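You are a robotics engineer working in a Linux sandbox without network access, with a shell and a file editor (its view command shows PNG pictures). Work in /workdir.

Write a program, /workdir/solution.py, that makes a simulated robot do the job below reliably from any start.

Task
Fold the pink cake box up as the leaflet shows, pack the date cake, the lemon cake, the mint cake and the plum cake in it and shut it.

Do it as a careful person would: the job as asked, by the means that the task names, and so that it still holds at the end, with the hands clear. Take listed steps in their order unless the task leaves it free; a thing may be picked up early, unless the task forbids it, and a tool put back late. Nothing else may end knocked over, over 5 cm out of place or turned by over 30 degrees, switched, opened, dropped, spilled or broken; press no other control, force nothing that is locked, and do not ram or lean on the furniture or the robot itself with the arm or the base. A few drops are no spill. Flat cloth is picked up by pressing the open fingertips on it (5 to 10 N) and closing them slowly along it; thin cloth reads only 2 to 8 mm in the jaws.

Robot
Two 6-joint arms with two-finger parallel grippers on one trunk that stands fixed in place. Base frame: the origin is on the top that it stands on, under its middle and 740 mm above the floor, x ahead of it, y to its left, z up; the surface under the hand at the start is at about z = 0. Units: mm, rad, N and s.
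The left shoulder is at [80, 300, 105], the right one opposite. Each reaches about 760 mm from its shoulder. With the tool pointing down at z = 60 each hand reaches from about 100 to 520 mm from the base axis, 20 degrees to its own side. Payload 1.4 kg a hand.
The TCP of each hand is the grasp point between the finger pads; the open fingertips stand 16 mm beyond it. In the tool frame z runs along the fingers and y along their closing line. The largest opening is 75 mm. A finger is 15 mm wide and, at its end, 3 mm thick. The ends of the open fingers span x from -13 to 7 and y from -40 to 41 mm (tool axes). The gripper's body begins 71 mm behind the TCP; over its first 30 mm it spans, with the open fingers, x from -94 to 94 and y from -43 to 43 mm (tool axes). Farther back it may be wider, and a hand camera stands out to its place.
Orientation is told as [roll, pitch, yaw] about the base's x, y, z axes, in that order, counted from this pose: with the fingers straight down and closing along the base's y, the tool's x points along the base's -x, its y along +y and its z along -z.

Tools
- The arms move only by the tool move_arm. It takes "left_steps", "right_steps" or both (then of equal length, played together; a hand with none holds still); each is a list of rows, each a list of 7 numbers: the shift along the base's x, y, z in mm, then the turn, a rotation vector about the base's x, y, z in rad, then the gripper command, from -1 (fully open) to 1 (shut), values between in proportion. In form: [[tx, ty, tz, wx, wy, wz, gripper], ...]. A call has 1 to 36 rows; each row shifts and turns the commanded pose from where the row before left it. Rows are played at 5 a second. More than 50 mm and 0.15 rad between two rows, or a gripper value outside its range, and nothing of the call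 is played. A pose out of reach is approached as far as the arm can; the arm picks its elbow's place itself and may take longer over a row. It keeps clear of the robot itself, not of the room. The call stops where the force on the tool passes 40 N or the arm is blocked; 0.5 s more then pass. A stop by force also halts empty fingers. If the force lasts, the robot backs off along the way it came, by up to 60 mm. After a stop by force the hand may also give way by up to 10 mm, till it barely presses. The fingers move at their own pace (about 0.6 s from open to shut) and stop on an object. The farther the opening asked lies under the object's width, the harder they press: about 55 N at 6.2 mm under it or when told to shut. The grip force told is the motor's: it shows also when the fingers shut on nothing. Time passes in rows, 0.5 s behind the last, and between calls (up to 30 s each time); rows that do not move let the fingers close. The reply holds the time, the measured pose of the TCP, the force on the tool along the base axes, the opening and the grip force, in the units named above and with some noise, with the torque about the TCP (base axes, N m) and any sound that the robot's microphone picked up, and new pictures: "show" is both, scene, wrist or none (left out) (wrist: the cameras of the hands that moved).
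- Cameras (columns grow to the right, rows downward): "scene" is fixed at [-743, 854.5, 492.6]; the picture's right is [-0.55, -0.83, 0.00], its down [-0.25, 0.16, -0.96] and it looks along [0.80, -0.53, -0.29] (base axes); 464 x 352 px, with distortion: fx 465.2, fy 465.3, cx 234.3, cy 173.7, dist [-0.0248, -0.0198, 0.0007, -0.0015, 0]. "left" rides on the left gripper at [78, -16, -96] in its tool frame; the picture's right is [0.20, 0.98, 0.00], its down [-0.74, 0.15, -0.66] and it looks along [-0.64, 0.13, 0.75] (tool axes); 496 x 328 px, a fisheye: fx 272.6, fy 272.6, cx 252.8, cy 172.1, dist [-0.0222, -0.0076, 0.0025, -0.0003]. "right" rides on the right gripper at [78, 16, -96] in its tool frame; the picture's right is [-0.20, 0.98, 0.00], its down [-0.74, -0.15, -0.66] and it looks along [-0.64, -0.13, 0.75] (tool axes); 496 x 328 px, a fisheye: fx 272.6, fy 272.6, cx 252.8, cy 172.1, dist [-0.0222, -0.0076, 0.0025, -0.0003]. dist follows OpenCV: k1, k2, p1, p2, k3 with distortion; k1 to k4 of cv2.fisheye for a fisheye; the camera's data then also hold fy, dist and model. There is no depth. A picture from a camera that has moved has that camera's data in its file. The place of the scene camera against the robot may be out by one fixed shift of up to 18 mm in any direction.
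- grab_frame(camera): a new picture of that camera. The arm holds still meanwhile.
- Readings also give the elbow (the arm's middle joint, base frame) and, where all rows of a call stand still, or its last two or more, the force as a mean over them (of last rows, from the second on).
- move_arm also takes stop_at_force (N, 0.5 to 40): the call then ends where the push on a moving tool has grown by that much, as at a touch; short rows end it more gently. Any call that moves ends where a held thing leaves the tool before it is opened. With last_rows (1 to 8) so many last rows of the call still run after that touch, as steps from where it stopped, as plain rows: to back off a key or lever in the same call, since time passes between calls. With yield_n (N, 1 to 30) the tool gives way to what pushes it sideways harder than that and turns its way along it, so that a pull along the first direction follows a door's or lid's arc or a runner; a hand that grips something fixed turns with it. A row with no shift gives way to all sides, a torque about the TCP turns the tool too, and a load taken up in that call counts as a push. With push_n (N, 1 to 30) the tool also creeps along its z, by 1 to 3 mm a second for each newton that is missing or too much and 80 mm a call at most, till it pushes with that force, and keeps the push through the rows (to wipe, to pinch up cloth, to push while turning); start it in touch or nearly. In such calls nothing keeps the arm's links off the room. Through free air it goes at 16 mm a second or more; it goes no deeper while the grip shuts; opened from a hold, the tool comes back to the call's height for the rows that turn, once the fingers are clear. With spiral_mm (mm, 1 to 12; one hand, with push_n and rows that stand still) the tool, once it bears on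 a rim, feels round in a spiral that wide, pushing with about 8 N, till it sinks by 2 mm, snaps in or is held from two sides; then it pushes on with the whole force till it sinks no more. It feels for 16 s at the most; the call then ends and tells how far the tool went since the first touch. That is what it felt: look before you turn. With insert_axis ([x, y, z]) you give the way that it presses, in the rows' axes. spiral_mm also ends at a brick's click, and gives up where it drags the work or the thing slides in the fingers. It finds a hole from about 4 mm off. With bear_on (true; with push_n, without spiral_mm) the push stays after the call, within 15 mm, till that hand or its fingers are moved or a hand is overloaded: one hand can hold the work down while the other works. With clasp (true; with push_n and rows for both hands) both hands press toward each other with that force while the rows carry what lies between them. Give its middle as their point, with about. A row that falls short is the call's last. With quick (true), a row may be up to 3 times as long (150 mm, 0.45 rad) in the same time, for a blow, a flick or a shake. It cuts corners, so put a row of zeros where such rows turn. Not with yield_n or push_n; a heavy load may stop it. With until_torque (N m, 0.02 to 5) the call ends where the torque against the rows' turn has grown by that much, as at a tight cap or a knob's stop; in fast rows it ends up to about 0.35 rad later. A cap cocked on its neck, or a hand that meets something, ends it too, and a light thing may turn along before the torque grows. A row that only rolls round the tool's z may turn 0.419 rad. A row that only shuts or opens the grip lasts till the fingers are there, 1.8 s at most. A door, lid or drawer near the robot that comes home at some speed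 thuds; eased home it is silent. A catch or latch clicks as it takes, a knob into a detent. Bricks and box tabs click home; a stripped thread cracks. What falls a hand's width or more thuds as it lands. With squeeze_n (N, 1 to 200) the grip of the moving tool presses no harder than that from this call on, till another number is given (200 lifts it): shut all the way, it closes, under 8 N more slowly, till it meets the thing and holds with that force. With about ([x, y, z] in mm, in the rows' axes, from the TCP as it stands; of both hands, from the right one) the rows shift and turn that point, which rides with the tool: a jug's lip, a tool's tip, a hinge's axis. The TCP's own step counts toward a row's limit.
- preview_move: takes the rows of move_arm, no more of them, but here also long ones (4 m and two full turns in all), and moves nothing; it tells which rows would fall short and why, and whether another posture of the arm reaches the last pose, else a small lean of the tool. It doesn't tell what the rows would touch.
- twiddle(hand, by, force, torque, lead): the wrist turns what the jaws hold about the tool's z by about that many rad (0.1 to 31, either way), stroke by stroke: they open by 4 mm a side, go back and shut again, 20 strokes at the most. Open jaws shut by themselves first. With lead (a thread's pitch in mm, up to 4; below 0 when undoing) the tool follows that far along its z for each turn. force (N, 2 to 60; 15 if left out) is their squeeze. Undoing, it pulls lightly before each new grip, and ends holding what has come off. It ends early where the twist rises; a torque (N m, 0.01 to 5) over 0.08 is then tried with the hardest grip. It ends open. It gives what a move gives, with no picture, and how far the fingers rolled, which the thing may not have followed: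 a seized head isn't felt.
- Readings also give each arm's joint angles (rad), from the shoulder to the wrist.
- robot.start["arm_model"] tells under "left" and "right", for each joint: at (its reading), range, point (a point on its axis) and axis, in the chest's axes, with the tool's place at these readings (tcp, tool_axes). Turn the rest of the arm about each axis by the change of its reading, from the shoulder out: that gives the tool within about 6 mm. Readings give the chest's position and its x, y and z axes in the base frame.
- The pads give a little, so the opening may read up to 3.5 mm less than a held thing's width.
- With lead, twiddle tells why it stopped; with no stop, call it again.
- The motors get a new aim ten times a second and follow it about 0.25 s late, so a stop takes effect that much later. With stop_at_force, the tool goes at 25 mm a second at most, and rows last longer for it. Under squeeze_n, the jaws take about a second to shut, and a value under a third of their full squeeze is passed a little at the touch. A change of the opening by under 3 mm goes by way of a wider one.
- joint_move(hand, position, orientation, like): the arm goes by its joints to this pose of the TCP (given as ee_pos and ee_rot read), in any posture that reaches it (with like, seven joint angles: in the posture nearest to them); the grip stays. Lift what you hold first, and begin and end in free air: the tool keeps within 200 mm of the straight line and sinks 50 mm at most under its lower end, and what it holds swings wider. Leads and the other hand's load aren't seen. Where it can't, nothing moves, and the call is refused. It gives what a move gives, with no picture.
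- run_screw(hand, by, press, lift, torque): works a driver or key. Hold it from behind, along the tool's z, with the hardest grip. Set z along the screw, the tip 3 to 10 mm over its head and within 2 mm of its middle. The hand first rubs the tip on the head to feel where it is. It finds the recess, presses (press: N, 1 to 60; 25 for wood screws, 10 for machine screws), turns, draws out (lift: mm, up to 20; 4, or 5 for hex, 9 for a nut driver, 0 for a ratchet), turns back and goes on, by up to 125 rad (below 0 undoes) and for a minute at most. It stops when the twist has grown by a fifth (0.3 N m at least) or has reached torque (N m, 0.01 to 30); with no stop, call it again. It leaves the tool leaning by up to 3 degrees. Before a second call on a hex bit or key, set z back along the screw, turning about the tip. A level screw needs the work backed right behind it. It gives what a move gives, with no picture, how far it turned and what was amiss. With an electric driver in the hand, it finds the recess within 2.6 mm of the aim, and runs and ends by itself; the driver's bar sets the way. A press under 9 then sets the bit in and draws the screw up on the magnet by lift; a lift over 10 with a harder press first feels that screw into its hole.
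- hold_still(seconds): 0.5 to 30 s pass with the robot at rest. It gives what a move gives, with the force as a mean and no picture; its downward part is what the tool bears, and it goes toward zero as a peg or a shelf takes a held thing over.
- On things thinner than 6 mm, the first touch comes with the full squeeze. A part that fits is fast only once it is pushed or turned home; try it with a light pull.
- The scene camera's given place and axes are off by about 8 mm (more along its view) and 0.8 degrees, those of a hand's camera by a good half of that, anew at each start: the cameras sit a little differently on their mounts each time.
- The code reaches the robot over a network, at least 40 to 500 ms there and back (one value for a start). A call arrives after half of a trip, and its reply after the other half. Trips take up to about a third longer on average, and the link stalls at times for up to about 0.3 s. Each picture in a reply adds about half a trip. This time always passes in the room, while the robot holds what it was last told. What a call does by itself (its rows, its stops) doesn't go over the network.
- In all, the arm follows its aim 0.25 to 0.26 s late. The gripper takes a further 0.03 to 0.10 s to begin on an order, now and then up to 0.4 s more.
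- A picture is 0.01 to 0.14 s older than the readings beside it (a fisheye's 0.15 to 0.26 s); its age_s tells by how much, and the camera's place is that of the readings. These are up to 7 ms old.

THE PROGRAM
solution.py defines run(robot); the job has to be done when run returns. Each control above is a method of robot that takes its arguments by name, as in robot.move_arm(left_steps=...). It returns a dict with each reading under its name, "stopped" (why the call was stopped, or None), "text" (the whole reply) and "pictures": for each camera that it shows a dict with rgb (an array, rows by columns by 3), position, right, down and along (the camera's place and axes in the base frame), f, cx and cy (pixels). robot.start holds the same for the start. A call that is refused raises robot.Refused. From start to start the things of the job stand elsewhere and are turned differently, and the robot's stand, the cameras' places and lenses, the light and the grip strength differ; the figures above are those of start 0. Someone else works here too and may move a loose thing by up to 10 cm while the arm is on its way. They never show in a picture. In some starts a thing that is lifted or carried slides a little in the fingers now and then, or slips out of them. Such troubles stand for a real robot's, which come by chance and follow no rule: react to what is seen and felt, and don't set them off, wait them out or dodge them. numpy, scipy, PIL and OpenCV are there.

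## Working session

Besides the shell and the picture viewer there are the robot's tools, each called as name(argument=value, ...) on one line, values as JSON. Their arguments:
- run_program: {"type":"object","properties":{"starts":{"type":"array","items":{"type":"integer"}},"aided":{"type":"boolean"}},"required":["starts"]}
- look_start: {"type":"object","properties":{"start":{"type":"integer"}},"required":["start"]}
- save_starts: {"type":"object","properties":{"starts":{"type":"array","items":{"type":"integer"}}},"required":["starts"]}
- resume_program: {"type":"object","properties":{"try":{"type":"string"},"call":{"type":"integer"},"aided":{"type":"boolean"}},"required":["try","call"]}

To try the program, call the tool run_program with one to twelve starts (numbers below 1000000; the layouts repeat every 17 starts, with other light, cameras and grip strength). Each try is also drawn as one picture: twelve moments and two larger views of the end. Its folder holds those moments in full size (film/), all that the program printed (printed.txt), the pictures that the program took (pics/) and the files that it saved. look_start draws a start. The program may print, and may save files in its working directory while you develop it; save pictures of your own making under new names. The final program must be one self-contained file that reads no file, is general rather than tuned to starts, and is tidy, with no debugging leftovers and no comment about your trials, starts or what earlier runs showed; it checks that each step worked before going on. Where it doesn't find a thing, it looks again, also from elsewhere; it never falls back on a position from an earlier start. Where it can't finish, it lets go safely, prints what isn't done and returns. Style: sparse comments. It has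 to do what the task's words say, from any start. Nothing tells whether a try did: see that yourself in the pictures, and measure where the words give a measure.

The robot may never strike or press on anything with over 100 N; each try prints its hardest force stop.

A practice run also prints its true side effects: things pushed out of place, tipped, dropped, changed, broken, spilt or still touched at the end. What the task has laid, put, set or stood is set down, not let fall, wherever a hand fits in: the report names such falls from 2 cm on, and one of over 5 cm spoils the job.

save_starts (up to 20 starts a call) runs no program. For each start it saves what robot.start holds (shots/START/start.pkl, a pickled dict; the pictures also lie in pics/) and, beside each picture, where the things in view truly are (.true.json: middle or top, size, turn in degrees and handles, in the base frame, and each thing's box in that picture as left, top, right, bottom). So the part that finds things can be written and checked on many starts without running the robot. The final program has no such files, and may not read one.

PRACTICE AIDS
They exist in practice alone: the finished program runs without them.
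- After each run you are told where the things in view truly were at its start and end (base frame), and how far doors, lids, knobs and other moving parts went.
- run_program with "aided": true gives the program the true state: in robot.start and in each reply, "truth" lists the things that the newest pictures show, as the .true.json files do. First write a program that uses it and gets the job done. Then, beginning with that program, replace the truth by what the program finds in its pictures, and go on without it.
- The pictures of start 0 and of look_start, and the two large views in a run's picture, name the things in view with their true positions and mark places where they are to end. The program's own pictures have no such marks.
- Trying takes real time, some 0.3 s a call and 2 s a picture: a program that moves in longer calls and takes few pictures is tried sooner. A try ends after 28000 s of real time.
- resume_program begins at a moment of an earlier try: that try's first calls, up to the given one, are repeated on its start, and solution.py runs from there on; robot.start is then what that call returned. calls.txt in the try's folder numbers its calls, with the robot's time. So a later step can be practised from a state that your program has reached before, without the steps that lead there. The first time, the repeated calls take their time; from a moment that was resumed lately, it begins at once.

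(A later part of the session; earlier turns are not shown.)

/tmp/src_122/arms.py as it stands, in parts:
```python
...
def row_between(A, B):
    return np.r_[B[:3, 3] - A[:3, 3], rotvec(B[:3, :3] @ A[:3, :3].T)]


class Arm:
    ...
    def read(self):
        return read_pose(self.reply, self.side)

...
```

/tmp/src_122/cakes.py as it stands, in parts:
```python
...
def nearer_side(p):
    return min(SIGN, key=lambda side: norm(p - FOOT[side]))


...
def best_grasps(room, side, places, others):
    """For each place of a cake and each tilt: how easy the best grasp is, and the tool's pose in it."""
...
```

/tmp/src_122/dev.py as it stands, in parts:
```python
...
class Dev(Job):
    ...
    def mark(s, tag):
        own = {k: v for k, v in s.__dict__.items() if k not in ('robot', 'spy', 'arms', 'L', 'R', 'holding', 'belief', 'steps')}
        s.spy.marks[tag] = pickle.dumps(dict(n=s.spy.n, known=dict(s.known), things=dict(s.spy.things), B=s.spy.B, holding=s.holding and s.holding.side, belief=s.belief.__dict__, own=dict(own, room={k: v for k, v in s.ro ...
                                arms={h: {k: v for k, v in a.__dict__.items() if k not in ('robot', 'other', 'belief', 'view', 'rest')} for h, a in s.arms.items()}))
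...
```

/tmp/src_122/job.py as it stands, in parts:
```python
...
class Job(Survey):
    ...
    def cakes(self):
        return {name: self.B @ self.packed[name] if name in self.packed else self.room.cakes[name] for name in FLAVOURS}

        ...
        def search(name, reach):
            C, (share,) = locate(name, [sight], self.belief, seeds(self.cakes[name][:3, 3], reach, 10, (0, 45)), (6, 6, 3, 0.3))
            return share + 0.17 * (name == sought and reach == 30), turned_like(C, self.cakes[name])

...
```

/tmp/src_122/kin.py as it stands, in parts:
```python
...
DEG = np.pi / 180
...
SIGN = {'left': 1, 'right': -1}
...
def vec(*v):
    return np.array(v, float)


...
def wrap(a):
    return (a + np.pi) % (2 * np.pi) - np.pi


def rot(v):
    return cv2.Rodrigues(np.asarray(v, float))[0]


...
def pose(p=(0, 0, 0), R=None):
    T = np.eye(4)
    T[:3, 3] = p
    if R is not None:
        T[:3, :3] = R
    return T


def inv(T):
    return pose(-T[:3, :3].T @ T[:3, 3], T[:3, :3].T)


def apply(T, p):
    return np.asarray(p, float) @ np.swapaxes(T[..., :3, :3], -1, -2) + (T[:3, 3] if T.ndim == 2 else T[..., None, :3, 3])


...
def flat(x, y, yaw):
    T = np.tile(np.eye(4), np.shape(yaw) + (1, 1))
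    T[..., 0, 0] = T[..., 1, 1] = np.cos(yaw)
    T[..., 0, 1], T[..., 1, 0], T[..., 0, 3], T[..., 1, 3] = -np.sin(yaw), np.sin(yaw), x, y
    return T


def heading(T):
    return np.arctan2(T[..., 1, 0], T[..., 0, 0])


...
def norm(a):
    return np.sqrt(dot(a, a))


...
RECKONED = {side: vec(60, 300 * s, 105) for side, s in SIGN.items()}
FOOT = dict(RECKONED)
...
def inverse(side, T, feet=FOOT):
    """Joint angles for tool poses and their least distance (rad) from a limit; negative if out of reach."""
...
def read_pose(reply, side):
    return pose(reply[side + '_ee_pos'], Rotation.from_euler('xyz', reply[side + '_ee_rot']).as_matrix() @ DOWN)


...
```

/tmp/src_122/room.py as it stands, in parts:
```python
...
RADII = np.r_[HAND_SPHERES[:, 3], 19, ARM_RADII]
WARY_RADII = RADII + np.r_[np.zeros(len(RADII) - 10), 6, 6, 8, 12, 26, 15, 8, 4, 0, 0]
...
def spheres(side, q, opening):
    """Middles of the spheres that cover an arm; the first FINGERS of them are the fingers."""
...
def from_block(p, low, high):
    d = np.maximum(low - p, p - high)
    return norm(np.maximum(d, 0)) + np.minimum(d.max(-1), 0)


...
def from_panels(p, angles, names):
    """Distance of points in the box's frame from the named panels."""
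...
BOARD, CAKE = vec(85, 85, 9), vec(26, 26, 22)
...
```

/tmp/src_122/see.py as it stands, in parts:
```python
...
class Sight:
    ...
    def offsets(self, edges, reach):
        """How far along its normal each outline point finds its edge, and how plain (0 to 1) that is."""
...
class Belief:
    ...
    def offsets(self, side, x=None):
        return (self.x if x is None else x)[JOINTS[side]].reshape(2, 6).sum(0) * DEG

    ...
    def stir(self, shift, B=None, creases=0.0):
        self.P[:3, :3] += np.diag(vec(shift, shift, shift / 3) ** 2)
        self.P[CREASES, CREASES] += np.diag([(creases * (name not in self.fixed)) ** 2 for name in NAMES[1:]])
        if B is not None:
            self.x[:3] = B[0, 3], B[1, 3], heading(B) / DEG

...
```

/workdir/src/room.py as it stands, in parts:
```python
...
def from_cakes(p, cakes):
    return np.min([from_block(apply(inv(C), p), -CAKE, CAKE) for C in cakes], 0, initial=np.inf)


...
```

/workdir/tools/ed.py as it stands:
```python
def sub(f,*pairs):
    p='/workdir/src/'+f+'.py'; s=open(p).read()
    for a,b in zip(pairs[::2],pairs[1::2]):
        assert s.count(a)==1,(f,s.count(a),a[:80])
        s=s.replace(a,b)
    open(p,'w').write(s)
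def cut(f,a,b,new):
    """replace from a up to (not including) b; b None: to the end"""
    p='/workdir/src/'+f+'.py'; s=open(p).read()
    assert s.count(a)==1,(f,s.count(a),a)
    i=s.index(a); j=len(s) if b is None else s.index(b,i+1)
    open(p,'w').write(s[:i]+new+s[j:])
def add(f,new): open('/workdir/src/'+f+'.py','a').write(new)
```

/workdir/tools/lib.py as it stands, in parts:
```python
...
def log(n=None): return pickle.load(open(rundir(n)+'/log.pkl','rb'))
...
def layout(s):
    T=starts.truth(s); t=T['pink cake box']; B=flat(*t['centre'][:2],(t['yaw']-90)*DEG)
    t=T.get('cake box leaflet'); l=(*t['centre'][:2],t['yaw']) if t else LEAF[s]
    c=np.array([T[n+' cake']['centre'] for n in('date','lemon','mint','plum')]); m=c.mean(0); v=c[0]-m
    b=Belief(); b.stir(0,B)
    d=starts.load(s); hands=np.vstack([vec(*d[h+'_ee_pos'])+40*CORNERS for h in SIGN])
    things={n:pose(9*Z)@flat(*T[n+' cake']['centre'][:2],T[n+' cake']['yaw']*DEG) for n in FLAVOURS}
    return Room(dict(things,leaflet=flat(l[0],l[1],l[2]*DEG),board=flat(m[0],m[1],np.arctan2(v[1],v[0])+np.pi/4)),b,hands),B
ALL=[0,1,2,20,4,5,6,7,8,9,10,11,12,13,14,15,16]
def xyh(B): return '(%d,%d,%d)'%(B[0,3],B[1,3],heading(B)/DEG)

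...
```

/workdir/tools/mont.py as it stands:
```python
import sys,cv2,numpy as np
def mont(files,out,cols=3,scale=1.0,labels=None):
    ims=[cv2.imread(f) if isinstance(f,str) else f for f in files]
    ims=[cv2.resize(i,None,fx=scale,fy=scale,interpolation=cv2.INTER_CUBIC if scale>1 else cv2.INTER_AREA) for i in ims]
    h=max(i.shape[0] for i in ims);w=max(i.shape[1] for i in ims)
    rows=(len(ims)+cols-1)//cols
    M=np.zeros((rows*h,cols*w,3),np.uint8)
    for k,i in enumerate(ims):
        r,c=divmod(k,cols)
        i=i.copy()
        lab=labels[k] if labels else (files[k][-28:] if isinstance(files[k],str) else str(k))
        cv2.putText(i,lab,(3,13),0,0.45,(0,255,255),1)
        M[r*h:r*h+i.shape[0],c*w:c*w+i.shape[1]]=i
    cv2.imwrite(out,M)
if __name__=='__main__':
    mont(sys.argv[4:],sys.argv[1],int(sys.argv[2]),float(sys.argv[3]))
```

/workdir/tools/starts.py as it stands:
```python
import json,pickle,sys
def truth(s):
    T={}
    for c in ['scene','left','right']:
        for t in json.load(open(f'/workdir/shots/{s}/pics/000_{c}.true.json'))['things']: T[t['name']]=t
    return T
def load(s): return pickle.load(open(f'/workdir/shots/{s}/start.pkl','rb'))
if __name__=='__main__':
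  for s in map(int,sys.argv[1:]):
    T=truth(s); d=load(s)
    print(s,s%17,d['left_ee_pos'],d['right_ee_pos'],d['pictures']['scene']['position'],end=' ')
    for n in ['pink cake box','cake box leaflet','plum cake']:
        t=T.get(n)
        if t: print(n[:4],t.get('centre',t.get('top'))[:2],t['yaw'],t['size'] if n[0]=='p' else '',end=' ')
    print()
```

```bash
cd /workdir && cat > /tmp/a.py <<'E'
exec(open('/workdir/tools/lib.py').read())
for e in log((122,20)):
    if 160<=e['n']<=177 and 'left_ee_pos' in e: print(e['n'],e['call'],[(k[0],len(v)) for k,v in e['kw'].items() if 'steps' in k],'L',vec(*e['left_ee_pos']).round(),vec(*e['left_ft_force']).round(),'R',vec(*e['right_ee_pos']).round(),vec(*e['right_ft_force']).round(),(e['stopped'] or '')[:70])
print([e['text'][-700:] for e in log((122,20)) if e['n']==175][0])
E
python3 /tmp/a.py; cat src/survey.py src/find.py src/box.py src/cam.py
```

```text
160 move_arm [('r', 36)] L [ 296. -103.   26.] [-4.  5. 16.] R [ 402. -251.   86.] [-2. -0. -1.] 
161 move_arm [('r', 2)] L [ 296. -103.   26.] [-3.  4. 16.] R [ 433. -289.   86.] [-2.  0. -1.] 
163 move_arm [('l', 7)] L [ 298. -106.   88.] [-1.  1. -2.] R [ 434. -289.   86.] [-2. -0. -1.] 
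164 move_arm [('l', 5)] L [152.  61.  84.] [ 1. -1. -0.] R [ 434. -289.   86.] [-2. -0. -0.] 
165 move_arm [('l', 13)] L [154.  60.  23.] [-2.  1. 22.] R [ 434. -289.   86.] [-2.  1.  1.] 
166 move_arm [('r', 4)] L [154.  60.  23.] [-2.  3. 21.] R [ 440. -297.   84.] [-4.  2. -2.] 
168 move_arm [('r', 22)] L [154.  60.  23.] [-2.  2. 20.] R [ 366. -196.   61.] [-3.  1. 10.] 
170 hold_still [] L [154.  60.  24.] [-2.  2. 21.] R [ 370. -202.   60.] [-2.  0.  9.] 
171 move_arm [('r', 7)] L [154.  60.  24.] [-1.  2. 21.] R [ 353. -193.   30.] [1. 2. 4.] 
173 move_arm [('r', 7)] L [155.  60.  24.] [-2.  2. 20.] R [ 351. -192.   17.] [-0.  1. 10.] 
175 move_arm [('r', 7)] L [154.  60.  26.] [0. 0. 4.] R [ 352. -193.   28.] [ 0.  1. -1.] stopped in row 4 (left hand): the force on the tool passed its limit a
176 move_arm [('r', 7)] L [154.  60.  26.] [ 0. -0.  0.] R [ 321. -162.   75.] [-0. -0. -1.] 
177 move_arm [('l', 5)] L [154.  62.  83.] [ 1.  1. -2.] R [ 321. -162.   75.] [ 0. -1. -1.] 
6, 1.529, 0.023]
left_elbow: [60.9, 297.0, 368.0]
right_ee_pos: [352.4, -193.2, 27.7]
right_ee_rot: [-0.009, -0.166, 0.635]
right_ft_force: [0.0, 0.8, -1.2]
right_moment: [-0.24, -0.02, 0.01]
right_opening: 9.2
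right_grip_force: 25.4
right_joint angles: [0.367, 0.223, 0.0, 1.955, 0.801, 1.536, -0.264]
right_elbow: [132.9, -272.0, 361.9]
right joints allow a turn about the tool's z of: [2.443, -1.745]
chest position: [-0.0, -0.2, 105.0]
chest axes: [[1.0, 0.0, 0.0], [0.0, 1.0, 0.0], [0.0, 0.0, 1.0]]
stops so far: 1, the hardest at 40 N
stopped in row 4 (left hand): the force on the tool passed its limit at 40 N (the readings are from after the stop); the commanded pose is now the measured one


LOOKOUT = vec(0, 0, 0.97, 1.5, np.pi / 2, 0)
# turn of the arm toward the other one, roll of the hand
LOOKS = [((0, 1.75), (0, 0), (0.87, 0), (0.87, -1.75), (0.25, -1.75)), ((0.55, -0.9), (0.45, 0), (0.6, 1.75), (0.25, 0.9))]


def find_blank(sights, belief):
    def fit(B):
        trial = Belief(belief.starts)
        trial.stir(0, B)
        return np.mean([trial.update(sights[k]) for k in np.argsort(-shares)[:2]]), B

    B, shares = locate('box', sights, belief, seeds(200 * X, 560, 40, range(0, 360, 12)), (20, 20, 0, 0.1))
    share, B = max(fit(B), fit(B @ flat(-151.5, 0, np.pi)), key=lambda pair: pair[0])
    if share < 0.7:
        raise Trouble('the box was not found')
    belief.stir(0, B)
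    counts = np.array([len(belief.slopes(sight, belief.x)[1]) for sight in sights])
    for k in np.argsort(-counts)[:sum(counts > 40)]:
        belief.update(sights[k])


def find_things(sights, belief, things=None):
    things = dict(things or {name: locate(name, sights, belief, seeds(300 * X, 750, step, turns), (15, 15, 0, 0.1))[0]
                             for name, step, turns in (('leaflet', 30, range(0, 360, 10)), ('board', 20, range(0, 90, 15)))})
    for name in 'leaflet', 'board':
        places = seeds(things[name][:3, 3], 260, 10, heading(things[name]) / DEG + vec(-4, 0, 4))
        things[name], shares = locate(name, sights, belief, places, (8, 8, 0, 0.04))
        if shares.sum() < 0.4:
            raise Trouble(f'the {name} was not found')
    for name in FLAVOURS:
        things[name] = locate(name, sights, belief, seeds(apply(things['board'], BOARD * Z), 100, 10, (0, 45)), (6, 6, 0, 0.3))[0]
    return things


class Survey(Hands):
    def survey(self):
        """Looks round from above all that stands on the table, then at the box from near, which also tells each arm's errors."""
        hands = np.vstack([arm.tip() + 40 * CORNERS for arm in self.arms.values()])
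        lookouts, sights = {arm: np.r_[arm.q[0], LOOKOUT[1:]] for arm in self.arms.values()}, []
        for arm, q in lookouts.items():
            arm.swing([q], WIDE)
        for looks in LOOKS:
            for arm, q in lookouts.items():
                shots = []
                for turn, roll in looks:
                    arm.swing([q + (turn, 0, 0, 0, 0, roll)], WIDE)
                    shots.append(self.snap(arm))
                arm.seat = camera_seat([shot.view for shot in shots], arm.mount)
                sights += [self.sight(arm, shot.q, shot.view) for shot in shots]
            try:
                find_blank(sights, self.belief)
                things = find_things(sights, self.belief)
                break
            except Trouble:
                if looks is LOOKS[-1]:
                    raise
        self.room = Room(things, self.belief, hands)
        for arm in self.arms.values():
            for x in 60, -150:
                with suppress(Trouble):
                    self.look_at(arm, apply(self.B, x * X))
                    sights.append(self.snap(arm))
                    self.belief.update(sights[-1])
        self.room = Room(find_things(sights, self.belief, things), self.belief, hands)


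# Colours as log(red / green) + j log(green / blue)
WHITE, FLAVOURS = 0.06 + 0.2j, {'date': 0.47 + 0.57j, 'lemon': 0.18 + 1.15j, 'mint': -0.45 + 0.5j, 'plum': 0.46 - 0.38j}


def likeness(sight, name):
    """For each pixel, how much (0 to 1) it looks like the named thing."""
    light = np.log(sight.rgb + 6)
    if name == 'board':
        level = (np.percentile(light[..., 0], 80) - 0.3 - light[..., 0]) / 0.6
    elif name in FLAVOURS:
        ratio = ((light[..., :2] - light[..., 1:]) @ (1, 1j) - WHITE) / (FLAVOURS[name] - WHITE)
        level = np.clip(1.5 * np.abs(ratio) - 0.3, 0, 1) * np.minimum(2.2 - np.abs(np.angle(ratio)) / 0.3, 1)
    else:
        level = sight.pink / 0.3
    return np.clip(level, 0, 1).astype(np.float32)


def ring(n):
    return flat(0, 0, np.arange(n) * 2 * np.pi / n)[:, :3, 0]


def square(half, alongs):
    return np.array([(half * n + along * np.cross(Z, n), n) for n in ring(4) for along in alongs])


def leaflet_marks():
    face = frame(np.cross(X, (0, LEAFLET[1] + RIDGE, LEAFLET[2])), Z)
    marks = [((x, y, 0) + n * (30, 20, 0), n) for x in range(-160, 161, 80) for y in (66, 197) for n in ring(6) if (x, y) != (160, 66)]
    return np.vstack([marks, square(37, (-20, 20)) + [(160, 66, 0), (0, 0, 0)]]) @ face.T - [LEAFLET * Y, 0 * Y]


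def cake_marks(radius=4):
    """The label's rim, then the rounded edges, which count only where they are seen side-on."""
    marks, core = [(21 * n + CAKE * Z, -n) for n in ring(16)], CAKE - radius
    for n, a in product(ring(4), (0, 30, 60)):
        side, c, s = np.cross(Z, n), np.cos(a * DEG), np.sin(a * DEG)
        edges = [(core[0] * n + along * side + z * Z, normal) for along in (-15, 0, 15) for z, normal in ((core[2], c * Z + s * n), (radius, c * n - s * Z))]
        marks += [(p + radius * normal, normal) for p, normal in edges + [(core[0] * (n + side) + z * Z, c * n + s * side) for z in (7, 15)]]
    return np.array(marks), np.arange(len(marks)) >= 16


def box_marks(angles):
    F = np.array(list(panel_frames(angles).values())[1:])
    R = F[OWNER, :3, :3]
    plain = (JOINED < 0) | (dot(R[:, :, 2], F[JOINED, :3, 2]) < 0.8)
    return np.stack([dot(R, SPOT[:, None]) + F[OWNER, :3, 3], dot(R, OUTWARD[:, None])], 1)[plain][::4]


def pattern(name, angles):
    """Points on a thing's outlines with their outward directions, which of them lie on rounded edges, and how far (mm) to either side to compare."""
    if name in FLAVOURS:
        return *cake_marks(), (1.8, 7)
    if name == 'board':
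        return square(85, range(-60, 61, 30)) + [5 * Z, 0 * Z], False, (4, 14)
    return (leaflet_marks(), False, (9, 20)) if name == 'leaflet' else (box_marks(angles), False, (5, 40))


def standing(x):
    """Poses from rows of x, y, z, heading."""
    T = flat(x[..., 0], x[..., 1], x[..., 3])
    T[..., 2, 3] = x[..., 2]
    return T


def seeds(middle, reach, step, turns):
    span = np.arange(-reach, reach + 1, step)
    return np.array([(x, y, 0, turn * DEG) for x in span for y in span if np.hypot(x, y) <= reach for turn in turns]) + (*middle, 0)


def locate(name, sights, belief, places, spread):
    """Searches pictures for a thing round the given places; returns its pose and how much of its outline (0 to 1) each one shows."""
    marks, rounded, reaches = pattern(name, belief.box(belief.x)[1])
    shots = [(sight, forward(sight.side, sight.q + belief.offsets(sight.side))[0] @ sight.seat, likeness(sight, name)) for sight in sights]

    def shares(x, width):
        T = standing(x)
        p, normals = apply(T, marks[:, 0]), marks[:, 1] @ np.swapaxes(T[:, :3, :3], 1, 2)
        for sight, C, image in shots:
            rays, share = p - C[:3, 3], np.zeros(len(x))
            near = sight.view.inside(sight.view.project(p.mean(1), C), -60)
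            if near.any():
                distance = norm(rays[near])
                weight = np.clip(1 - rounded * np.abs(dot(rays[near], normals[near])) / distance * 2, 0, 1)
                inner, outer = (sight.view.project(p[near] + s * np.interp(width, (0, 1), reaches) * normals[near], C) for s in (-1, 1))
                seen = sight.shows(inner, distance) & sight.shows(outer, distance)
                share[near] = dot(seen * weight, sample(image, inner) - sample(image, outer) - 0.1) / weight.sum(-1)
            yield share

    scores = np.concatenate([sum(shares(part, 1)) for part in np.array_split(places, len(places) // 3000 + 1)])
    x = climb(lambda x, width: sum(shares(x, width)), places[np.argsort(-scores)[:40]], spread, 7, 600, 30)[0]
    return standing(x), np.ravel(list(shares(x[None], 0.2)))


CARD = 3.0


def both_ways(half):
    return half + [(x, -y) for x, y in half[::-1]]


def blank_panels():
    """name: (parent, point on its crease, direction away from the parent, outline), all in the flat blank."""
    panels = {
        'base': (None, (0, 0), (1, 0), both_ways([(-86.5, 81.5), (86.5, 81.5)])),
        'front': ('base', (86.5, 0), (1, 0), both_ways([(86.5, 82.8), (134, 82.8)])),
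        'top': ('front', (134, 0), (1, 0), both_ways([(134, 79.5), (141.5, 79.5)])),
        'inner': ('top', (141.5, 0), (1, 0), both_ways([(141.5, 79.5), (185.5, 77)])),
        'back': ('base', (-86.5, 0), (-1, 0), both_ways([(-135, 81.5), (-86.5, 81.5)])),
        'lid': ('back', (-135, 0), (-1, 0), both_ways([(-297, 77.5), (-135, 77.5)])),
        'tuck': ('lid', (-297, 0), (-1, 0), both_ways([(-337, 60), (-297, 71)])),
    }
    for s, mark in (1, '+'), (-1, '-'):
        for name, parent, point, out, outline in (
                ('side', 'base', (0, 81.5), (0, 1), [(-83, 81.5), (-83, 129.5), (83, 129.5), (83, 81.5)]),
                ('fear', 'side' + mark, (83, 106), (1, 0), [(83, 83.5), (83, 128), (125, 128), (141, 118), (141, 83.5)]),
                ('bear', 'side' + mark, (-83, 106), (-1, 0), [(-138, 83.5), (-138, 118), (-122, 128), (-83, 128), (-83, 83.5)]),
                ('wing', 'lid', (-216, 77.5), (0, 1), [(-289, 77.5), (-274, 116), (-184, 116), (-165, 107), (-150, 96), (-142, 85), (-140.5, 77.5)])):
            panels[name + mark] = (parent, (point[0], s * point[1]), (out[0], s * out[1]), [(x, s * y) for x, y in outline][::s])
    return panels


PANELS = blank_panels()


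def panel_frames(angles):
    """Where each panel's points of the flat blank lie in the box's frame; angles in degrees."""
    frames = {None: np.eye(4)}
    for name, (parent, point, out, _) in PANELS.items():
        frames[name] = frames[parent] @ turn_about(vec(*point, CARD / 2), angles.get(name, 0) * DEG * vec(out[1], -out[0], 0))
    return frames


def crease(name, along=0.0):
    """Frame on the table under a crease of the flat blank, y away from the parent panel."""
    _, point, out, _ = PANELS[name]
    R = frame(Z, vec(*out, 0))
    return pose(vec(*point, 0) + along * R[:, 0], R)


def rim_points(angles, step=45):
    frames, points = panel_frames(angles), []
    for name, (*_, outline) in PANELS.items():
        corners = np.array([(x, y, CARD / 2) for x, y in outline])
        for a, b in zip(corners, np.roll(corners, 1, 0)):
            points += list(apply(frames[name], np.linspace(a, b, int(norm(b - a) / step) + 1, endpoint=False)))
    return np.unique(np.round(np.array(points) / 4), axis=0) * 4


def raised_panels(angles):
    return [name for name, F in panel_frames(angles).items() if F[2, 2] < 0.99 or F[2, 3] > 5]


def carried(name):
    """A panel and all that hang on it."""
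    return [name] + [panel for child in PANELS if PANELS[child][0] == name for panel in carried(child)]


class View:
    """One picture with its lens and the camera's place as read."""

    def __init__(self, pic):
        self.rgb = np.asarray(pic['rgb'])
        self.h, self.w = self.rgb.shape[:2]
        self.f = vec(pic['f'], pic.get('fy', pic['f']))
        self.c = vec(pic['cx'], pic['cy'])
        self.fisheye = pic.get('model') == 'fisheye'
        self.k = np.array(pic.get('dist', np.zeros(5)), float)
        u, _, vt = np.linalg.svd(np.column_stack([pic['right'], pic['down'], pic['along']]))
        self.T = pose(pic['position'], u @ vt)

    def _bend(self, x, y):
        k, r2 = self.k, x * x + y * y
        gain = 1 + r2 * (k[0] + r2 * (k[1] + r2 * k[4]))
        return (x * gain + 2 * k[2] * x * y + k[3] * (r2 + 2 * x * x),
                y * gain + k[2] * (r2 + 2 * y * y) + 2 * k[3] * x * y)

    def _gain(self, angle):
        k, a2 = self.k, angle * angle
        return 1 + a2 * (k[0] + a2 * (k[1] + a2 * (k[2] + a2 * k[3])))

    def pixels(self, p):
        """Pixels of points given in the camera's frame; far outside the picture where unseen."""
        x, y, z = np.moveaxis(np.asarray(p, float), -1, 0)
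        r = np.hypot(x, y) + 1e-9
        angle = np.arctan2(r, z)
        if self.fisheye:
            s = angle * self._gain(angle) / r
            uv = np.stack([x * s, y * s], -1)
        else:
            z = np.maximum(z, 1e-3)
            uv = np.stack(self._bend(x / z, y / z), -1)
        return np.where((angle < (1.5 if self.fisheye else 0.95))[..., None], uv * self.f + self.c, -1e4)

    def project(self, p, T=None):
        return self.pixels(apply(inv(self.T if T is None else T), p))

    def rays(self, uv):
        u, v = np.moveaxis((np.asarray(uv, float) - self.c) / self.f, -1, 0)
        if self.fisheye:
            angle = r = np.hypot(u, v) + 1e-9
            for _ in range(5):
                angle = r / self._gain(angle)
            return np.stack([u / r * np.sin(angle), v / r * np.sin(angle), np.cos(angle)], -1)
        x, y = u, v
        for _ in range(5):
            bx, by = self._bend(x, y)
            x, y = x + u - bx, y + v - by
        d = np.stack([x, y, np.ones_like(x)], -1)
        return d / np.linalg.norm(d, axis=-1, keepdims=True)

    def on_level(self, uv, z, T=None):
        T = self.T if T is None else T
        d = self.rays(uv) @ T[:3, :3].T
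        return T[:3, 3] + d * ((z - T[2, 3]) / np.minimum(d[..., 2:], -1e-3))

    def inside(self, uv, rim=2):
        return (uv[..., 0] > rim) & (uv[..., 0] < self.w - 1 - rim) & (uv[..., 1] > rim) & (uv[..., 1] < self.h - 1 - rim)


def sample(image, uv):
    grid = np.asarray(uv, np.float32)
    out = cv2.remap(image, grid.reshape(len(grid), -1, 2), None, cv2.INTER_LINEAR)
    return out.reshape(grid.shape[:-1] + image.shape[2:])
```

```bash
cd /workdir && cat > /tmp/a.py <<'E'
exec(open('/workdir/tools/lib.py').read())
def pair(e):
    q={s:inverse(s,read_pose(e,s),RECKONED)[0] for s in SIGN}
    a,b=(spheres(s,q[s],e[s+'_opening']) for s in SIGN)
    D=norm(a[:,None]-b[None])-WARY_RADII[:,None]-WARY_RADII
    return round(D.min()),[tuple(map(int,np.unravel_index(k,D.shape)))+(round(D.flat[k]),) for k in np.argsort(D,None)[:3]]
for r in 117,118,119,120,122:
  for d in sorted(glob.glob(f'/workdir/runs/{r}_start*')):
    try: L=pickle.load(open(d+'/log.pkl','rb'))
    except Exception: continue
    L=[e for e in L if e['call']=='move_arm']
    for e in L:
        if 'meet the other' in e['text']: print(d[14:],e['n'],pair(e),re.search(r'short by [\d.]+',e['text'])[0],[k[0] for k in e['kw'] if 'steps' in k],vec(*e['left_ft_force']).round(),vec(*e['right_ft_force']).round())
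    if r==122: print('    ok',d[14:],sorted((pair(e)[0],e['n'],pair(e)[1][0][:2]) for e in L if 'meet the other' not in e['text'])[:3])
E
python3 /tmp/a.py
```

```text
119_start4 29 (49, [(26, 15, 49), (27, 15, 49), (27, 5, 63)]) short by 38.0 ['r'] [-1. -0.  0.] [ 4.  3. -4.]
119_start4 31 (9, [(27, 1, 9), (27, 0, 10), (27, 2, 16)]) short by 6.0 ['r'] [ 0. -1.  1.] [ 2. -0. -1.]
119_start9 29 (25, [(27, 18, 25), (27, 19, 26), (26, 19, 36)]) short by 6.0 ['r'] [ 1. -2. -0.] [3. 3. 2.]
119_start9 31 (29, [(27, 18, 29), (27, 19, 30), (27, 27, 35)]) short by 26.0 ['r'] [ 1. -1.  1.] [1. 1. 1.]
120_start0 396 (24, [(16, 29, 24), (28, 29, 24), (14, 29, 27)]) short by 6.0 ['r'] [ 2.  2. 19.] [ -8. -15.   4.]
120_start8 29 (11, [(26, 11, 11), (24, 5, 14), (24, 15, 15)]) short by 6.0 ['r'] [ 0. -1.  0.] [-1.  0.  2.]
120_start9 391 (21, [(29, 13, 21), (29, 16, 21), (29, 28, 22)]) short by 6.0 ['r'] [-2.  3. 21.] [-0. -4.  0.]
    ok 122_start0 [(-12, 311, (14, 15)), (7, 440, (14, 1)), (12, 400, (19, 6))]
122_start10 29 (12, [(27, 15, 12), (27, 5, 25), (29, 5, 41)]) short by 24.0 ['r'] [ 1. -1.  0.] [2. 1. 0.]
    ok 122_start10 [(4, 373, (13, 13)), (5, 372, (13, 13)), (7, 336, (29, 15))]
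    ok 122_start12 [(16, 88, (29, 29)), (20, 114, (14, 14)), (20, 273, (19, 5))]
122_start13 73 (7, [(25, 29, 7), (24, 29, 16), (26, 29, 23)]) short by 24.0 ['r'] [ 6.  3. 23.] [-0.  0.  0.]
122_start13 81 (46, [(24, 27, 46), (23, 29, 47), (24, 29, 47)]) short by 16.0 ['r'] [ 6.  2. 22.] [ 1. -2. -0.]
122_start13 83 (24, [(23, 29, 24), (24, 27, 37), (24, 29, 39)]) short by 13.0 ['r'] [ 5.  3. 23.] [-1. -1. -2.]
122_start13 85 (23, [(23, 29, 23), (24, 27, 36), (24, 29, 37)]) short by 13.0 ['r'] [ 6.  3. 23.] [0. 2. 0.]
122_start13 458 (-19, [(29, 29, -19), (14, 5, -10), (14, 15, 0)]) short by 5.0 ['r'] [-0.  0.  2.] [ 0. -0.  1.]
122_start13 501 (-16, [(29, 28, -16), (29, 16, -6), (29, 29, 13)]) short by 11.0 ['r'] [-1.  5.  5.] [ 0. -3.  0.]
    ok 122_start13 [(10, 108, (12, 12)), (10, 109, (12, 12)), (11, 111, (12, 12))]
    ok 122_start14 [(16, 147, (29, 29)), (18, 76, (19, 19)), (19, 75, (19, 19))]
    ok 122_start16 [(18, 27, (29, 15)), (43, 63, (22, 29)), (45, 29, (19, 12))]
    ok 122_start2 [(9, 329, (29, 29)), (9, 330, (29, 29)), (9, 331, (29, 29))]
    ok 122_start20 [(-5, 283, (12, 11)), (0, 306, (12, 11)), (2, 284, (12, 12))]
    ok 122_start32 [(22, 27, (27, 25)), (66, 29, (29, 5)), (193, 45, (26, 29))]
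    ok 122_start33 [(26, 27, (27, 19)), (35, 29, (27, 15)), (37, 176, (28, 5))]
122_start4 31 (-7, [(28, 8, -7), (28, 7, -4), (28, 10, -2)]) short by 36.0 ['r'] [0. 1. 1.] [-0.  1.  1.]
122_start4 33 (-8, [(28, 7, -8), (28, 8, -8), (28, 9, -6)]) short by 34.0 ['r'] [ 0. -0.  1.] [-0.  2.  1.]
122_start4 35 (1, [(26, 11, 1), (28, 6, 5), (27, 9, 7)]) short by 12.0 ['r'] [ 0. -0.  1.] [ 2. -2. -2.]
122_start4 37 (-1, [(28, 9, -1), (28, 7, 1), (28, 8, 5)]) short by 20.0 ['r'] [-0.  1.  1.] [-2.  3.  3.]
    ok 122_start4 [(-2, 32, (16, 7)), (-2, 34, (16, 7)), (-1, 29, (16, 7))]
    ok 122_start5 [(15, 281, (15, 13)), (16, 250, (29, 29)), (16, 434, (24, 29))]
```

```bash
cd /workdir && cat tools/tr.py; B=1 python3 tools/tr.py 122 13 308 334 tuck back lid | cut -c1-200; cat > /tmp/a.py <<'E'
exec(open('/workdir/tools/lib.py').read())
O=[o for o in pickle.load(open('/tmp/calls.pkl','rb')) if o['d']=='122_start13' and 309<=o['n']<=333]
for o in O:
    m,room,B,angles=mark(122,13,n=310 if o['n']<314 else 322)
    if o['n']<320: angles['back']=0
    angles['tuck']=65
    q=inverse(o['side'],o['Cs'],RECKONED)[0]+room.belief.offsets(o['side'])
    P=spheres(o['side'],q,(1-o['rows'][-1,6])*37.5)
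    D=from_panels(apply(inv(B),P),angles,['tuck'])-RADII
    print(o['n'],o['side'],D.min(-1).round()[:20],D.min(0).argmin())
E
python3 /tmp/a.py
```

```text
"""tr.py run start a b : readings between calls a and b, fingertips in the believed box frame"""
import sys
exec(open('/workdir/tools/kept.py').read())
np.set_printoptions(precision=0,suppress=True)
L=log((int(sys.argv[1]),int(sys.argv[2]))); a,b=int(sys.argv[3]),int(sys.argv[4]); bel=Belief(); names=sys.argv[5:]
I=lambda v:'('+','.join('%.0f'%x for x in v)+')'
for r in L:
    if 'keep' in r and 'post' in r['keep']: bel.__dict__.update(pickle.loads(r['keep']['post'])); FOOT.update(bel.feet(bel.x))
    if not a<=r['n']<=b: continue
    B,ang=bel.box(bel.x)
    if r['call']=='grab_frame':
        k={PARTS[t['name'][14:]]:t['now'] for t in r.get('truth',[]) if 'now' in t}
        print(r['n'],'pic',r['kw']['camera'][0],xyh(B),*['%s %.0f/%.0f'%(n,k.get(n,np.nan),ang[n]) for n in names]); continue
    o=[]
    for h in SIGN:
        if h+'_steps' in r['kw'] or r['call']=='hold_still' or 'B' in os.environ:
            q=inverse(h,read_pose(r,h),RECKONED)[0]; T=forward(h,q+sag(h,q)+bel.offsets(h))[0]
            o+=[h[0],len(r['kw'].get(h+'_steps',[])),I(apply(inv(B)@T,TIP)),'F',I(-B[:3,:3].T@r[h+'_ft_force']),'o%.0f'%r[h+'_opening']]
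    print(r['n'],r['call'][:4],*o,(r['stopped'] or '')[:60],'click'*('click' in r['text']))
308 hold l 0 (-285,1,25) F (3,-0,-2) o0 r 0 (-190,-4,3) F (-3,-1,-18) o0  
309 move l 6 (-320,2,66) F (-0,-1,1) o0 r 0 (-190,-4,4) F (-3,-0,-19) o0  
310 pic l (265,-117,-74) tuck 65/67 back -0/1 lid 0/0
311 move l 0 (-320,3,66) F (-0,-0,1) o0 r 7 (-194,-3,63) F (0,-1,1) o0  
312 move l 0 (-320,3,67) F (-1,1,1) o0 r 8 (0,82,85) F (-1,2,1) o50  
313 pic r (270,-120,-75) tuck 65/67 back -0/1 lid 0/0
314 move l 0 (-324,-0,67) F (-0,-0,0) o0 r 22 (-9,79,89) F (-0,0,1) o50  
315 pic r (263,-106,-80) tuck 65/67 back 0/1 lid -0/0
316 move l 0 (-308,-24,67) F (-0,0,0) o0 r 4 (79,82,139) F (1,-3,-0) o50  
317 move l 13 (-35,-81,80) F (2,-0,2) o50 r 0 (79,82,139) F (-0,-1,-1) o50  
318 pic l (262,-108,-79) tuck nan/67 back 0/1 lid -0/0
319 move l 25 (-72,-81,58) F (-2,1,-3) o2 r 0 (78,83,138) F (1,-1,-0) o50  
320 hold l 0 (-72,-81,58) F (-0,0,-2) o2 r 0 (79,83,138) F (-0,-1,-2) o50  
321 move l 21 (-34,-81,83) F (4,0,1) o50 r 0 (79,82,138) F (0,0,-0) o50  
322 pic l (264,-109,-80) tuck nan/67 back 20/21 lid -1/-1
323 move l 3 (-103,-116,135) F (-1,-1,-0) o50 r 0 (77,81,138) F (0,-1,-0) o50  
324 move l 0 (-103,-117,135) F (-2,1,-1) o50 r 12 (30,-1,64) F (-1,-1,-0) o0  
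325 move l 0 (-103,-117,134) F (-1,-1,-1) o50 r 12 (38,-2,4) F (1,1,-20) o0  
326 move l 13 (-303,42,65) F (-0,-1,-0) o0 r 0 (38,-2,4) F (1,2,-20) o0  
327 pic l (264,-109,-80) tuck 50/67 back nan/21 lid -4/-1
328 move l 13 (-202,-7,107) F (0,-1,-1) o0 r 0 (38,-2,4) F (2,1,-19) o0  
329 pic l (262,-108,-81) tuck nan/55 back nan/21 lid -3/-2
330 move l 12 (-303,43,62) F (-0,0,-0) o0 r 0 (39,1,4) F (1,1,-19) o0  
331 move l 36 (-25,8,162) F (3,2,2) o0 r 0 (39,1,4) F (1,0,-20) o0  
332 hold l 0 (-24,8,163) F (2,2,1) o0 r 0 (39,1,4) F (0,0,-19) o0  
333 move l 22 (-247,35,153) F (-1,2,1) o0 r 0 (39,1,4) F (-0,1,-19) o0  
334 pic l (261,-104,-80) tuck 50/53 back nan/12 lid nan/-3Traceback (most recent call last):
  File "/tmp/a.py", line 4, in <module>
    m,room,B,angles=mark(122,13,n=310 if o['n']<314 else 322)
                    ^^^^
NameError: name 'mark' is not defined
```

```bash
cd /workdir && python3 tools/tr.py 122 33 35 50 | cut -c1-120;  python3 tools/tr.py 122 33 103 112 | cut -c1-120; grep -E "#(3[3-9]|4[0-9]|5[0-9]|10[3-9]|11[0-9]) .*(lemon|date|see|stop|meet|thud)" runs/122_start33/printed.txt | cut -c1-150 | head -50; grep -E "#3[0-9] .*lemon" runs/122_start32/printed.txt
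```

```text
35 move l 14 (299,-82,30) F (1,0,0) o51  
36 move l 6 (276,-68,82) F (-6,2,1) o51  
37 move l 8 (40,33,91) F (-2,1,0) o51  
38 pic l (360,146,11)
39 pic l (360,146,11)
40 move l 4 (-17,91,68) F (-2,-0,-0) o51  
41 pic l (356,150,10)
42 pic l (356,150,10)
43 move l 14 (36,36,18) F (-0,-2,-6) o51  
44 move l 10 (40,42,18) F (1,-1,-5) o51  
45 move l 10 (43,46,18) F (0,-1,-7) o51  
46 move l 3 (45,49,86) F (0,-0,2) o51  
47 move l 7 (268,-64,82) F (3,-3,0) o51  
48 move l 11 (314,-90,66) F (1,-0,0) o51 stopped in row 11 (left hand): the arm was blocked; the comm 
49 move l 5 (290,-88,63) F (-5,2,0) o75  
50 move r 4 (-210,-199,168) F (0,1,1) o75  
103 pic l (363,146,11)
104 move l 13 (304,-49,94) F (5,-1,1) o75  
105 pic l (363,146,11)
106 move l 14 (330,-65,30) F (6,-2,0) o52  
107 move l 6 (303,-48,75) F (3,-1,1) o52  
108 move l 7 (18,-38,79) F (1,-1,2) o52 stopped in row 7 (left hand): the arm was blocked; the comma 
109 move l 3 (19,-38,149) F (1,-2,1) o52  
110 move l 7 (296,-48,85) F (-3,1,0) o52  
111 move l 11 (329,-66,14) F (-4,2,1) o52  
112 move l 9 (309,-52,79) F (2,0,1) o59  
   #34 see l 0.00 h1.5 (359,147,12) d(1,-1,-0.8)
   #34 cake date (724,184,-53) z-0  true [735. 186.   9.] -138.0 
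   #34 cake lemon (663,125,34) z-3  true [664. 131.   9.] -142.0 
   #38 see l 0.21 h1.3 (359,147,12) d(1,-1,-0.8)
   #39 see l 0.37 h1.3 (359,147,12) d(1,-1,-0.8)
   #41 see l 0.93 h0.3 (359,147,12) d(-2,3,-1.2)
   #48 stopped in row 11 (left hand): the arm was blocked
  TROUBLE #48 the left arm was stopped in row 11 (left hand): the arm was blocked; the commanded pose is ['pack', 'carry', 'carry', 'lower', 'follow',
   #53 see l 0.93 h0.5 (359,147,12) d(1,2,-1.2)
   #55 see l 0.00 h1.6 (359,147,12) d(1,2,-1.2)
   #57 see l 0.87 h0.3 (359,147,12) d(3,-1,-0.9)
   #57 cake lemon (682,122,34) z17  true [684. 123.   9.] -146.0 
   #59 see l 0.77 h0.8 (359,147,12) d(2,-1,-0.8)
   #59 cake date (737,181,-48) z13  true [735. 186.   9.] -138.0 
   #59 cake lemon (685,119,31) z12  true [684. 123.   9.] -146.0 
   #103 see l 0.81 h0.4 (359,147,12) d(4,-2,-0.6)
   #103 cake date (697,145,-40) z12  true [694. 150.   9.] -127.0 
   #105 see l 0.00 h1.5 (359,147,12) d(4,-2,-0.6)
   #105 cake date (705,148,-36) z11  true [694. 150.   9.] -127.0 
   #108 stopped in row 7 (left hand): the arm was blocked
   #115 see l 0.65 h0.6 (358,147,12) d(6,-2,-0.9)
   #115 cake date (717,142,-37) z12  true [713. 145.  21.] -126.0 31
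   #118 see l 0.00 h1.6 (358,147,12) d(6,-2,-0.9)
   #32 cake lemon (686,266,2) z11  true [688. 267.   9.] -177.0 
   #34 cake lemon (684,267,3) z11  true [688. 267.   9.] -177.0 
  TROUBLE #35 the lemon cake was missed ['pack', 'carry', 'carry']
```

```bash
cd /workdir && cat > /tmp/a.py <<'E'
exec(open('/workdir/tools/lib.py').read())
for s in ALL:
    room,B=layout(s); side=nearer_side(room.board[:3,3]); room.belief.stir(0,flat(-500,0,0))
    o=[]
    for n,C in sorted(room.cakes.items(),key=lambda t:norm(t[1][:3,3]-FOOT[side])):
        out=C[:3,3]-FOOT[side]; m=best_grasps(room,side,C[None],[])[0][0]
        o.append('%d/%d:%s'%(norm(out[:2]),wrap(4*(heading(C)-np.arctan2(out[1],out[0])))/4/DEG,np.argmax(m>15) if (m>15).any() else '-'))
    print(s,side,xyh(room.board),xyh(room.leaflet),*o)
room,B=layout(15); room.belief.stir(0,flat(-500,0,0)); room.air=room.air*0+(0,0,-100)
for a in range(-45,46,15):
    o=[]
    for k in (5,6,7,8,9):
        best=0
        for r in range(560,730,3):
            C=pose(9*Z)@flat(60+r,300,a*DEG); room.board=flat(60+r,300,a*DEG)@flat(-45,0,0)
            if best_grasps(room,'left',C[None],[])[0][0][k]>(15 if k<7 else 3): best=r
        o.append(best)
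    print(a,o)
E
python3 /tmp/a.py
```

```text
Traceback (most recent call last):
  File "/tmp/a.py", line 6, in <module>
    out=C[:3,3]-FOOT[side]; m=best_grasps(room,side,C[None],[])[0][0]
                              ~~~~~~~~~~~^^^^^^^^^^^^^^^^^^^^^^
  File "cakes.py", line 41, in best_grasps
ValueError: setting an array element with a sequence. The requested array has an inhomogeneous shape after 1 dimensions. The detected shape was (3,) + inhomogeneous part.
```

```bash
cd /workdir && python3 - <<'E'
exec(open('tools/ed.py').read())
sub('room',"return np.min([from_block(apply(inv(C), p), -CAKE, CAKE) for C in cakes], 0, initial=np.inf)","return np.min([np.full(p.shape[:-1], np.inf), *(from_block(apply(inv(C), p), -CAKE, CAKE) for C in cakes)], 0)")
E
python3 /tmp/a.py
```

```text
0 left (518,201,130) (375,-181,167) 406/-36:0 464/-41:1 481/-26:2 532/43:3
1 left (622,148,9) (601,-169,166) 522/26:3 562/23:4 607/19:5 642/31:-
2 left (650,124,138) (503,-147,176) 556/-23:4 596/-27:5 640/-16:6 675/-35:-
20 right (581,-353,-166) (311,-592,129) 467/20:1 500/26:2 555/5:3 582/26:5
4 left (574,83,90) (605,-155,177) 499/20:2 537/33:3 584/21:4 617/17:5
5 left (664,182,-139) (539,-149,177) 552/-33:4 611/38:6 626/-32:6 679/-34:-
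6 left (637,198,70) (560,-160,175) 535/-2:3 551/-15:3 624/-13:5 639/-9:5
7 left (621,116,149) (639,-145,-179) 538/-8:3 558/-13:3 626/-2:5 644/-22:6
8 left (606,180,132) (506,-169,169) 496/-33:2 551/-37:4 573/-24:4 622/-43:-
9 left (608,108,-7) (535,-162,174) 528/12:3 548/9:3 618/7:5 634/19:6
10 left (621,164,144) (446,-161,176) 518/-18:2 554/-23:4 605/-11:5 636/-31:6
11 left (681,179,-16) (533,-152,-170) 584/-9:4 593/-5:4 675/3:- 682/-8:-
12 left (623,255,162) (559,-163,174) 512/-8:2 534/-14:3 601/-3:4 620/-23:5
13 right (578,-474,93) (220,-560,119) 488/19:5 526/32:- 574/20:- 605/16:-
14 left (675,219,67) (608,-163,-170) 565/-8:4 591/-20:5 654/-18:6 676/-14:-
15 left (735,224,92) (675,-134,174) 628/6:5 643/18:6 718/9:- 731/4:-
16 left (727,123,127) (597,-164,173) 627/-36:6 684/-38:- 701/-27:- 753/44:-
-45 [572, 599, 629, 632, 641]
-30 [611, 641, 662, 665, 677]
-15 [635, 659, 680, 686, 698]
0 [641, 665, 686, 692, 704]
15 [635, 659, 680, 686, 698]
30 [611, 641, 662, 665, 677]
45 [572, 599, 629, 632, 641]
```

```bash
cd /workdir && cat > /tmp/b.py <<'E'
exec(open('/workdir/tools/lib.py').read())
def trace(r,s,a,b,side):
    L=log((r,s)); C=None; prev=None
    for e in L:
        if 'left_ee_pos' not in e: continue
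        rows=e['kw'].get(side+'_steps')
        if e['n']>=a and C is None: C=read_pose(prev,side)
        if C is not None and rows:
            for x in rows: C=pose(C[:3,3]+x[:3],rot(x[3:6])@C[:3,:3])
            dv=row_between(read_pose(e,side),C)
            print(r,s,e['n'],len(rows),'err',dv[:3].round(),'%.0f %.2f'%(norm(dv[:3]),norm(dv[3:])),'F',vec(*e[side+'_ft_force']).round(),'qc',inverse(side,C,RECKONED)[0][1:4],'q',vec(*e[side+'_joint angles'])[[1,3,4]],'dt %.1f'%(e['time']-prev['time']-0.2*len(rows)),(e['stopped'] or '')[28:70])
        if e.get('stopped') and C is not None: C=read_pose(e,side)
        prev=e
        if e['n']>=b: break
    print()
trace(122,33,33,49,'left'); trace(122,33,104,109,'left'); trace(122,16,45,48,'left'); trace(120,16,31,35,'left'); trace(122,10,82,89,'right'); trace(118,33,72,75,'left')
E
python3 /tmp/b.py
```

```text
122 33 33 16 err [-3. -5. 10.] 12 0.04 F [-4.  0. -1.] qc [0.99 0.66 0.87] q [1.08 0.5  0.97] dt 1.9 
122 33 35 14 err [-8. -2.  0.] 8 0.02 F [-1. -0. -0.] qc [1.12 0.65 0.71] q [1.2  0.5  0.78] dt 3.0 
122 33 36 6 err [-6.  2. 22.] 23 0.05 F [ 6. -1. -1.] qc [0.95 0.67 0.86] q [1.09 0.47 0.96] dt 0.7 
122 33 37 8 err [-12.  -2.   7.] 14 0.00 F [ 2. -1.  0.] qc [0.08 1.95 0.86] q [0.14 1.91 0.86] dt 0.6 
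122 33 40 4 err [-8.  0.  3.] 9 0.02 F [2. 1. 0.] qc [-0.2   2.19  0.86] q [-0.15  2.16  0.85] dt 2.2 
122 33 43 14 err [-11.   1. -10.] 15 0.03 F [-0.  2.  6.] qc [0.24 2.12 0.63] q [0.26 2.06 0.67] dt 2.1 
122 33 44 10 err [-10.   2. -11.] 15 0.03 F [-1.  0.  5.] qc [0.26 2.1  0.66] q [0.28 2.04 0.71] dt 0.6 
122 33 45 10 err [-10.   2. -11.] 15 0.03 F [-0.  1.  7.] qc [0.27 2.08 0.68] q [0.3  2.02 0.73] dt 0.6 
122 33 46 3 err [-5. -2. 10.] 11 0.04 F [-0.  0. -2.] qc [0.15 1.86 0.99] q [0.21 1.83 1.01] dt 0.6 
122 33 47 7 err [ 3. -5.  7.] 10 0.05 F [-4.  2. -0.] qc [0.96 0.7  0.84] q [1.01 0.62 0.92] dt 0.6 
122 33 48 11 err [-20.  -3. -39.] 44 0.09 F [-1.  0.  0.] qc [1.16 0.59 0.73] q [1.26 0.29 0.85] dt 1.1 ): the arm was blocked; the commanded pose
122 33 49 5 err [ 2. -1. 16.] 17 0.03 F [ 5. -1. -0.] qc [0.98 0.78 0.62] q [1.   0.79 0.62] dt 0.7 

122 33 104 13 err [ 5.  1. -9.] 10 0.01 F [-5.  0. -1.] qc [1.11 0.44 0.86] q [1.09 0.46 0.88] dt 1.7 
122 33 106 14 err [  1.  -1. -16.] 17 0.02 F [-6.  1. -0.] qc [1.26 0.44 0.69] q [1.22 0.47 0.68] dt 3.1 
122 33 107 6 err [3. 0. 8.] 9 0.03 F [-3.  1. -1.] qc [1.06 0.54 0.81] q [1.08 0.54 0.82] dt 0.6 
122 33 108 7 err [ 2.  4. -3.] 5 0.02 F [-2.  1. -2.] qc [0.08 2.07 0.44] q [0.07 2.07 0.43] dt 1.1 : the arm was blocked; the commanded pose 
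122 33 109 3 err [-1. -0.  3.] 3 0.03 F [-1.  2. -1.] qc [0.   1.85 0.71] q [0.03 1.82 0.73] dt 0.6 

122 16 45 10 err [ -5.   1. -14.] 15 0.02 F [1. 0. 0.] qc [1.15 0.77 0.3 ] q [1.16 0.69 0.35] dt 3.6 
122 16 47 36 err [-53. -10. -67.] 86 0.26 F [ 2. -0.  1.] qc [0.99 1.37 0.08] q [ 0.98  1.29 -0.08] dt 2.1 ): the arm was blocked (hand on something 
122 16 48 5 err [ 7. -1. 19.] 20 0.04 F [-2. -0. -0.] qc [0.88 1.23 0.07] q [0.89 1.25 0.07] dt 0.8 

120 16 31 11 err [10.  2. -4.] 11 0.03 F [-6.  1. -2.] qc [0.83 0.89 0.76] q [0.8  0.93 0.77] dt 7.4 
120 16 33 4 err [  4.   1. -14.] 15 0.01 F [-5. -0. -0.] qc [1.19 0.67 0.38] q [1.15 0.71 0.38] dt 1.1 
120 16 34 9 err [-23.  -0. -66.] 70 0.16 F [ 4. -0. -0.] qc [1.39 0.59 0.43] q [1.29 0.63 0.32] dt 1.4 : the arm was blocked (hand on something o
120 16 35 5 err [-1. -2.  8.] 8 0.00 F [4. 0. 0.] qc [1.07 0.83 0.35] q [1.08 0.84 0.33] dt 0.7 

122 10 82 6 err [ 7.  6. -5.] 10 0.02 F [-1. -0. -0.] qc [0.57 1.28 0.79] q [0.53 1.31 0.8 ] dt 0.9 
122 10 84 9 err [ -3.   1. -23.] 23 0.03 F [-0.  1.  8.] qc [0.64 1.5  0.57] q [0.59 1.49 0.59] dt 2.0 
122 10 85 5 err [-37.  72.  12.] 81 0.30 F [  4. -10.   4.] qc [0.63 1.43 0.43] q [0.61 1.46 0.59] dt 0.8 
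122 10 86 21 err [3. 3. 7.] 8 0.02 F [ 1.  1. -1.] qc [0.53 1.3  0.81] q [0.53 1.33 0.8 ] dt 0.8 
122 10 88 9 err [ -1.   0. -24.] 24 0.03 F [-1.  2.  9.] qc [0.64 1.5  0.57] q [0.59 1.5  0.59] dt 2.2 
122 10 89 5 err [-38.  83.  14.] 92 0.35 F [ 1. -2.  1.] qc [0.63 1.43 0.43] q [0.61 1.46 0.62] dt 1.3 ): the arm was blocked (hand on something 

118 33 73 14 err [ 2.  2. -0.] 3 0.01 F [0. 0. 1.] qc [1.09 0.75 0.56] q [1.08 0.75 0.57] dt 2.9 
118 33 74 6 err [ 7. -1. 18.] 19 0.04 F [ 4. -0. -1.] qc [1.19 0.44 0.91] q [1.23 0.42 0.94] dt 0.6 
118 33 75 8 err [-0.  0. 11.] 11 0.04 F [-2. -1. -1.] qc [0.14 1.91 0.92] q [0.13 1.96 0.85] dt 1.2 : the arm was blocked; the commanded pose 
```

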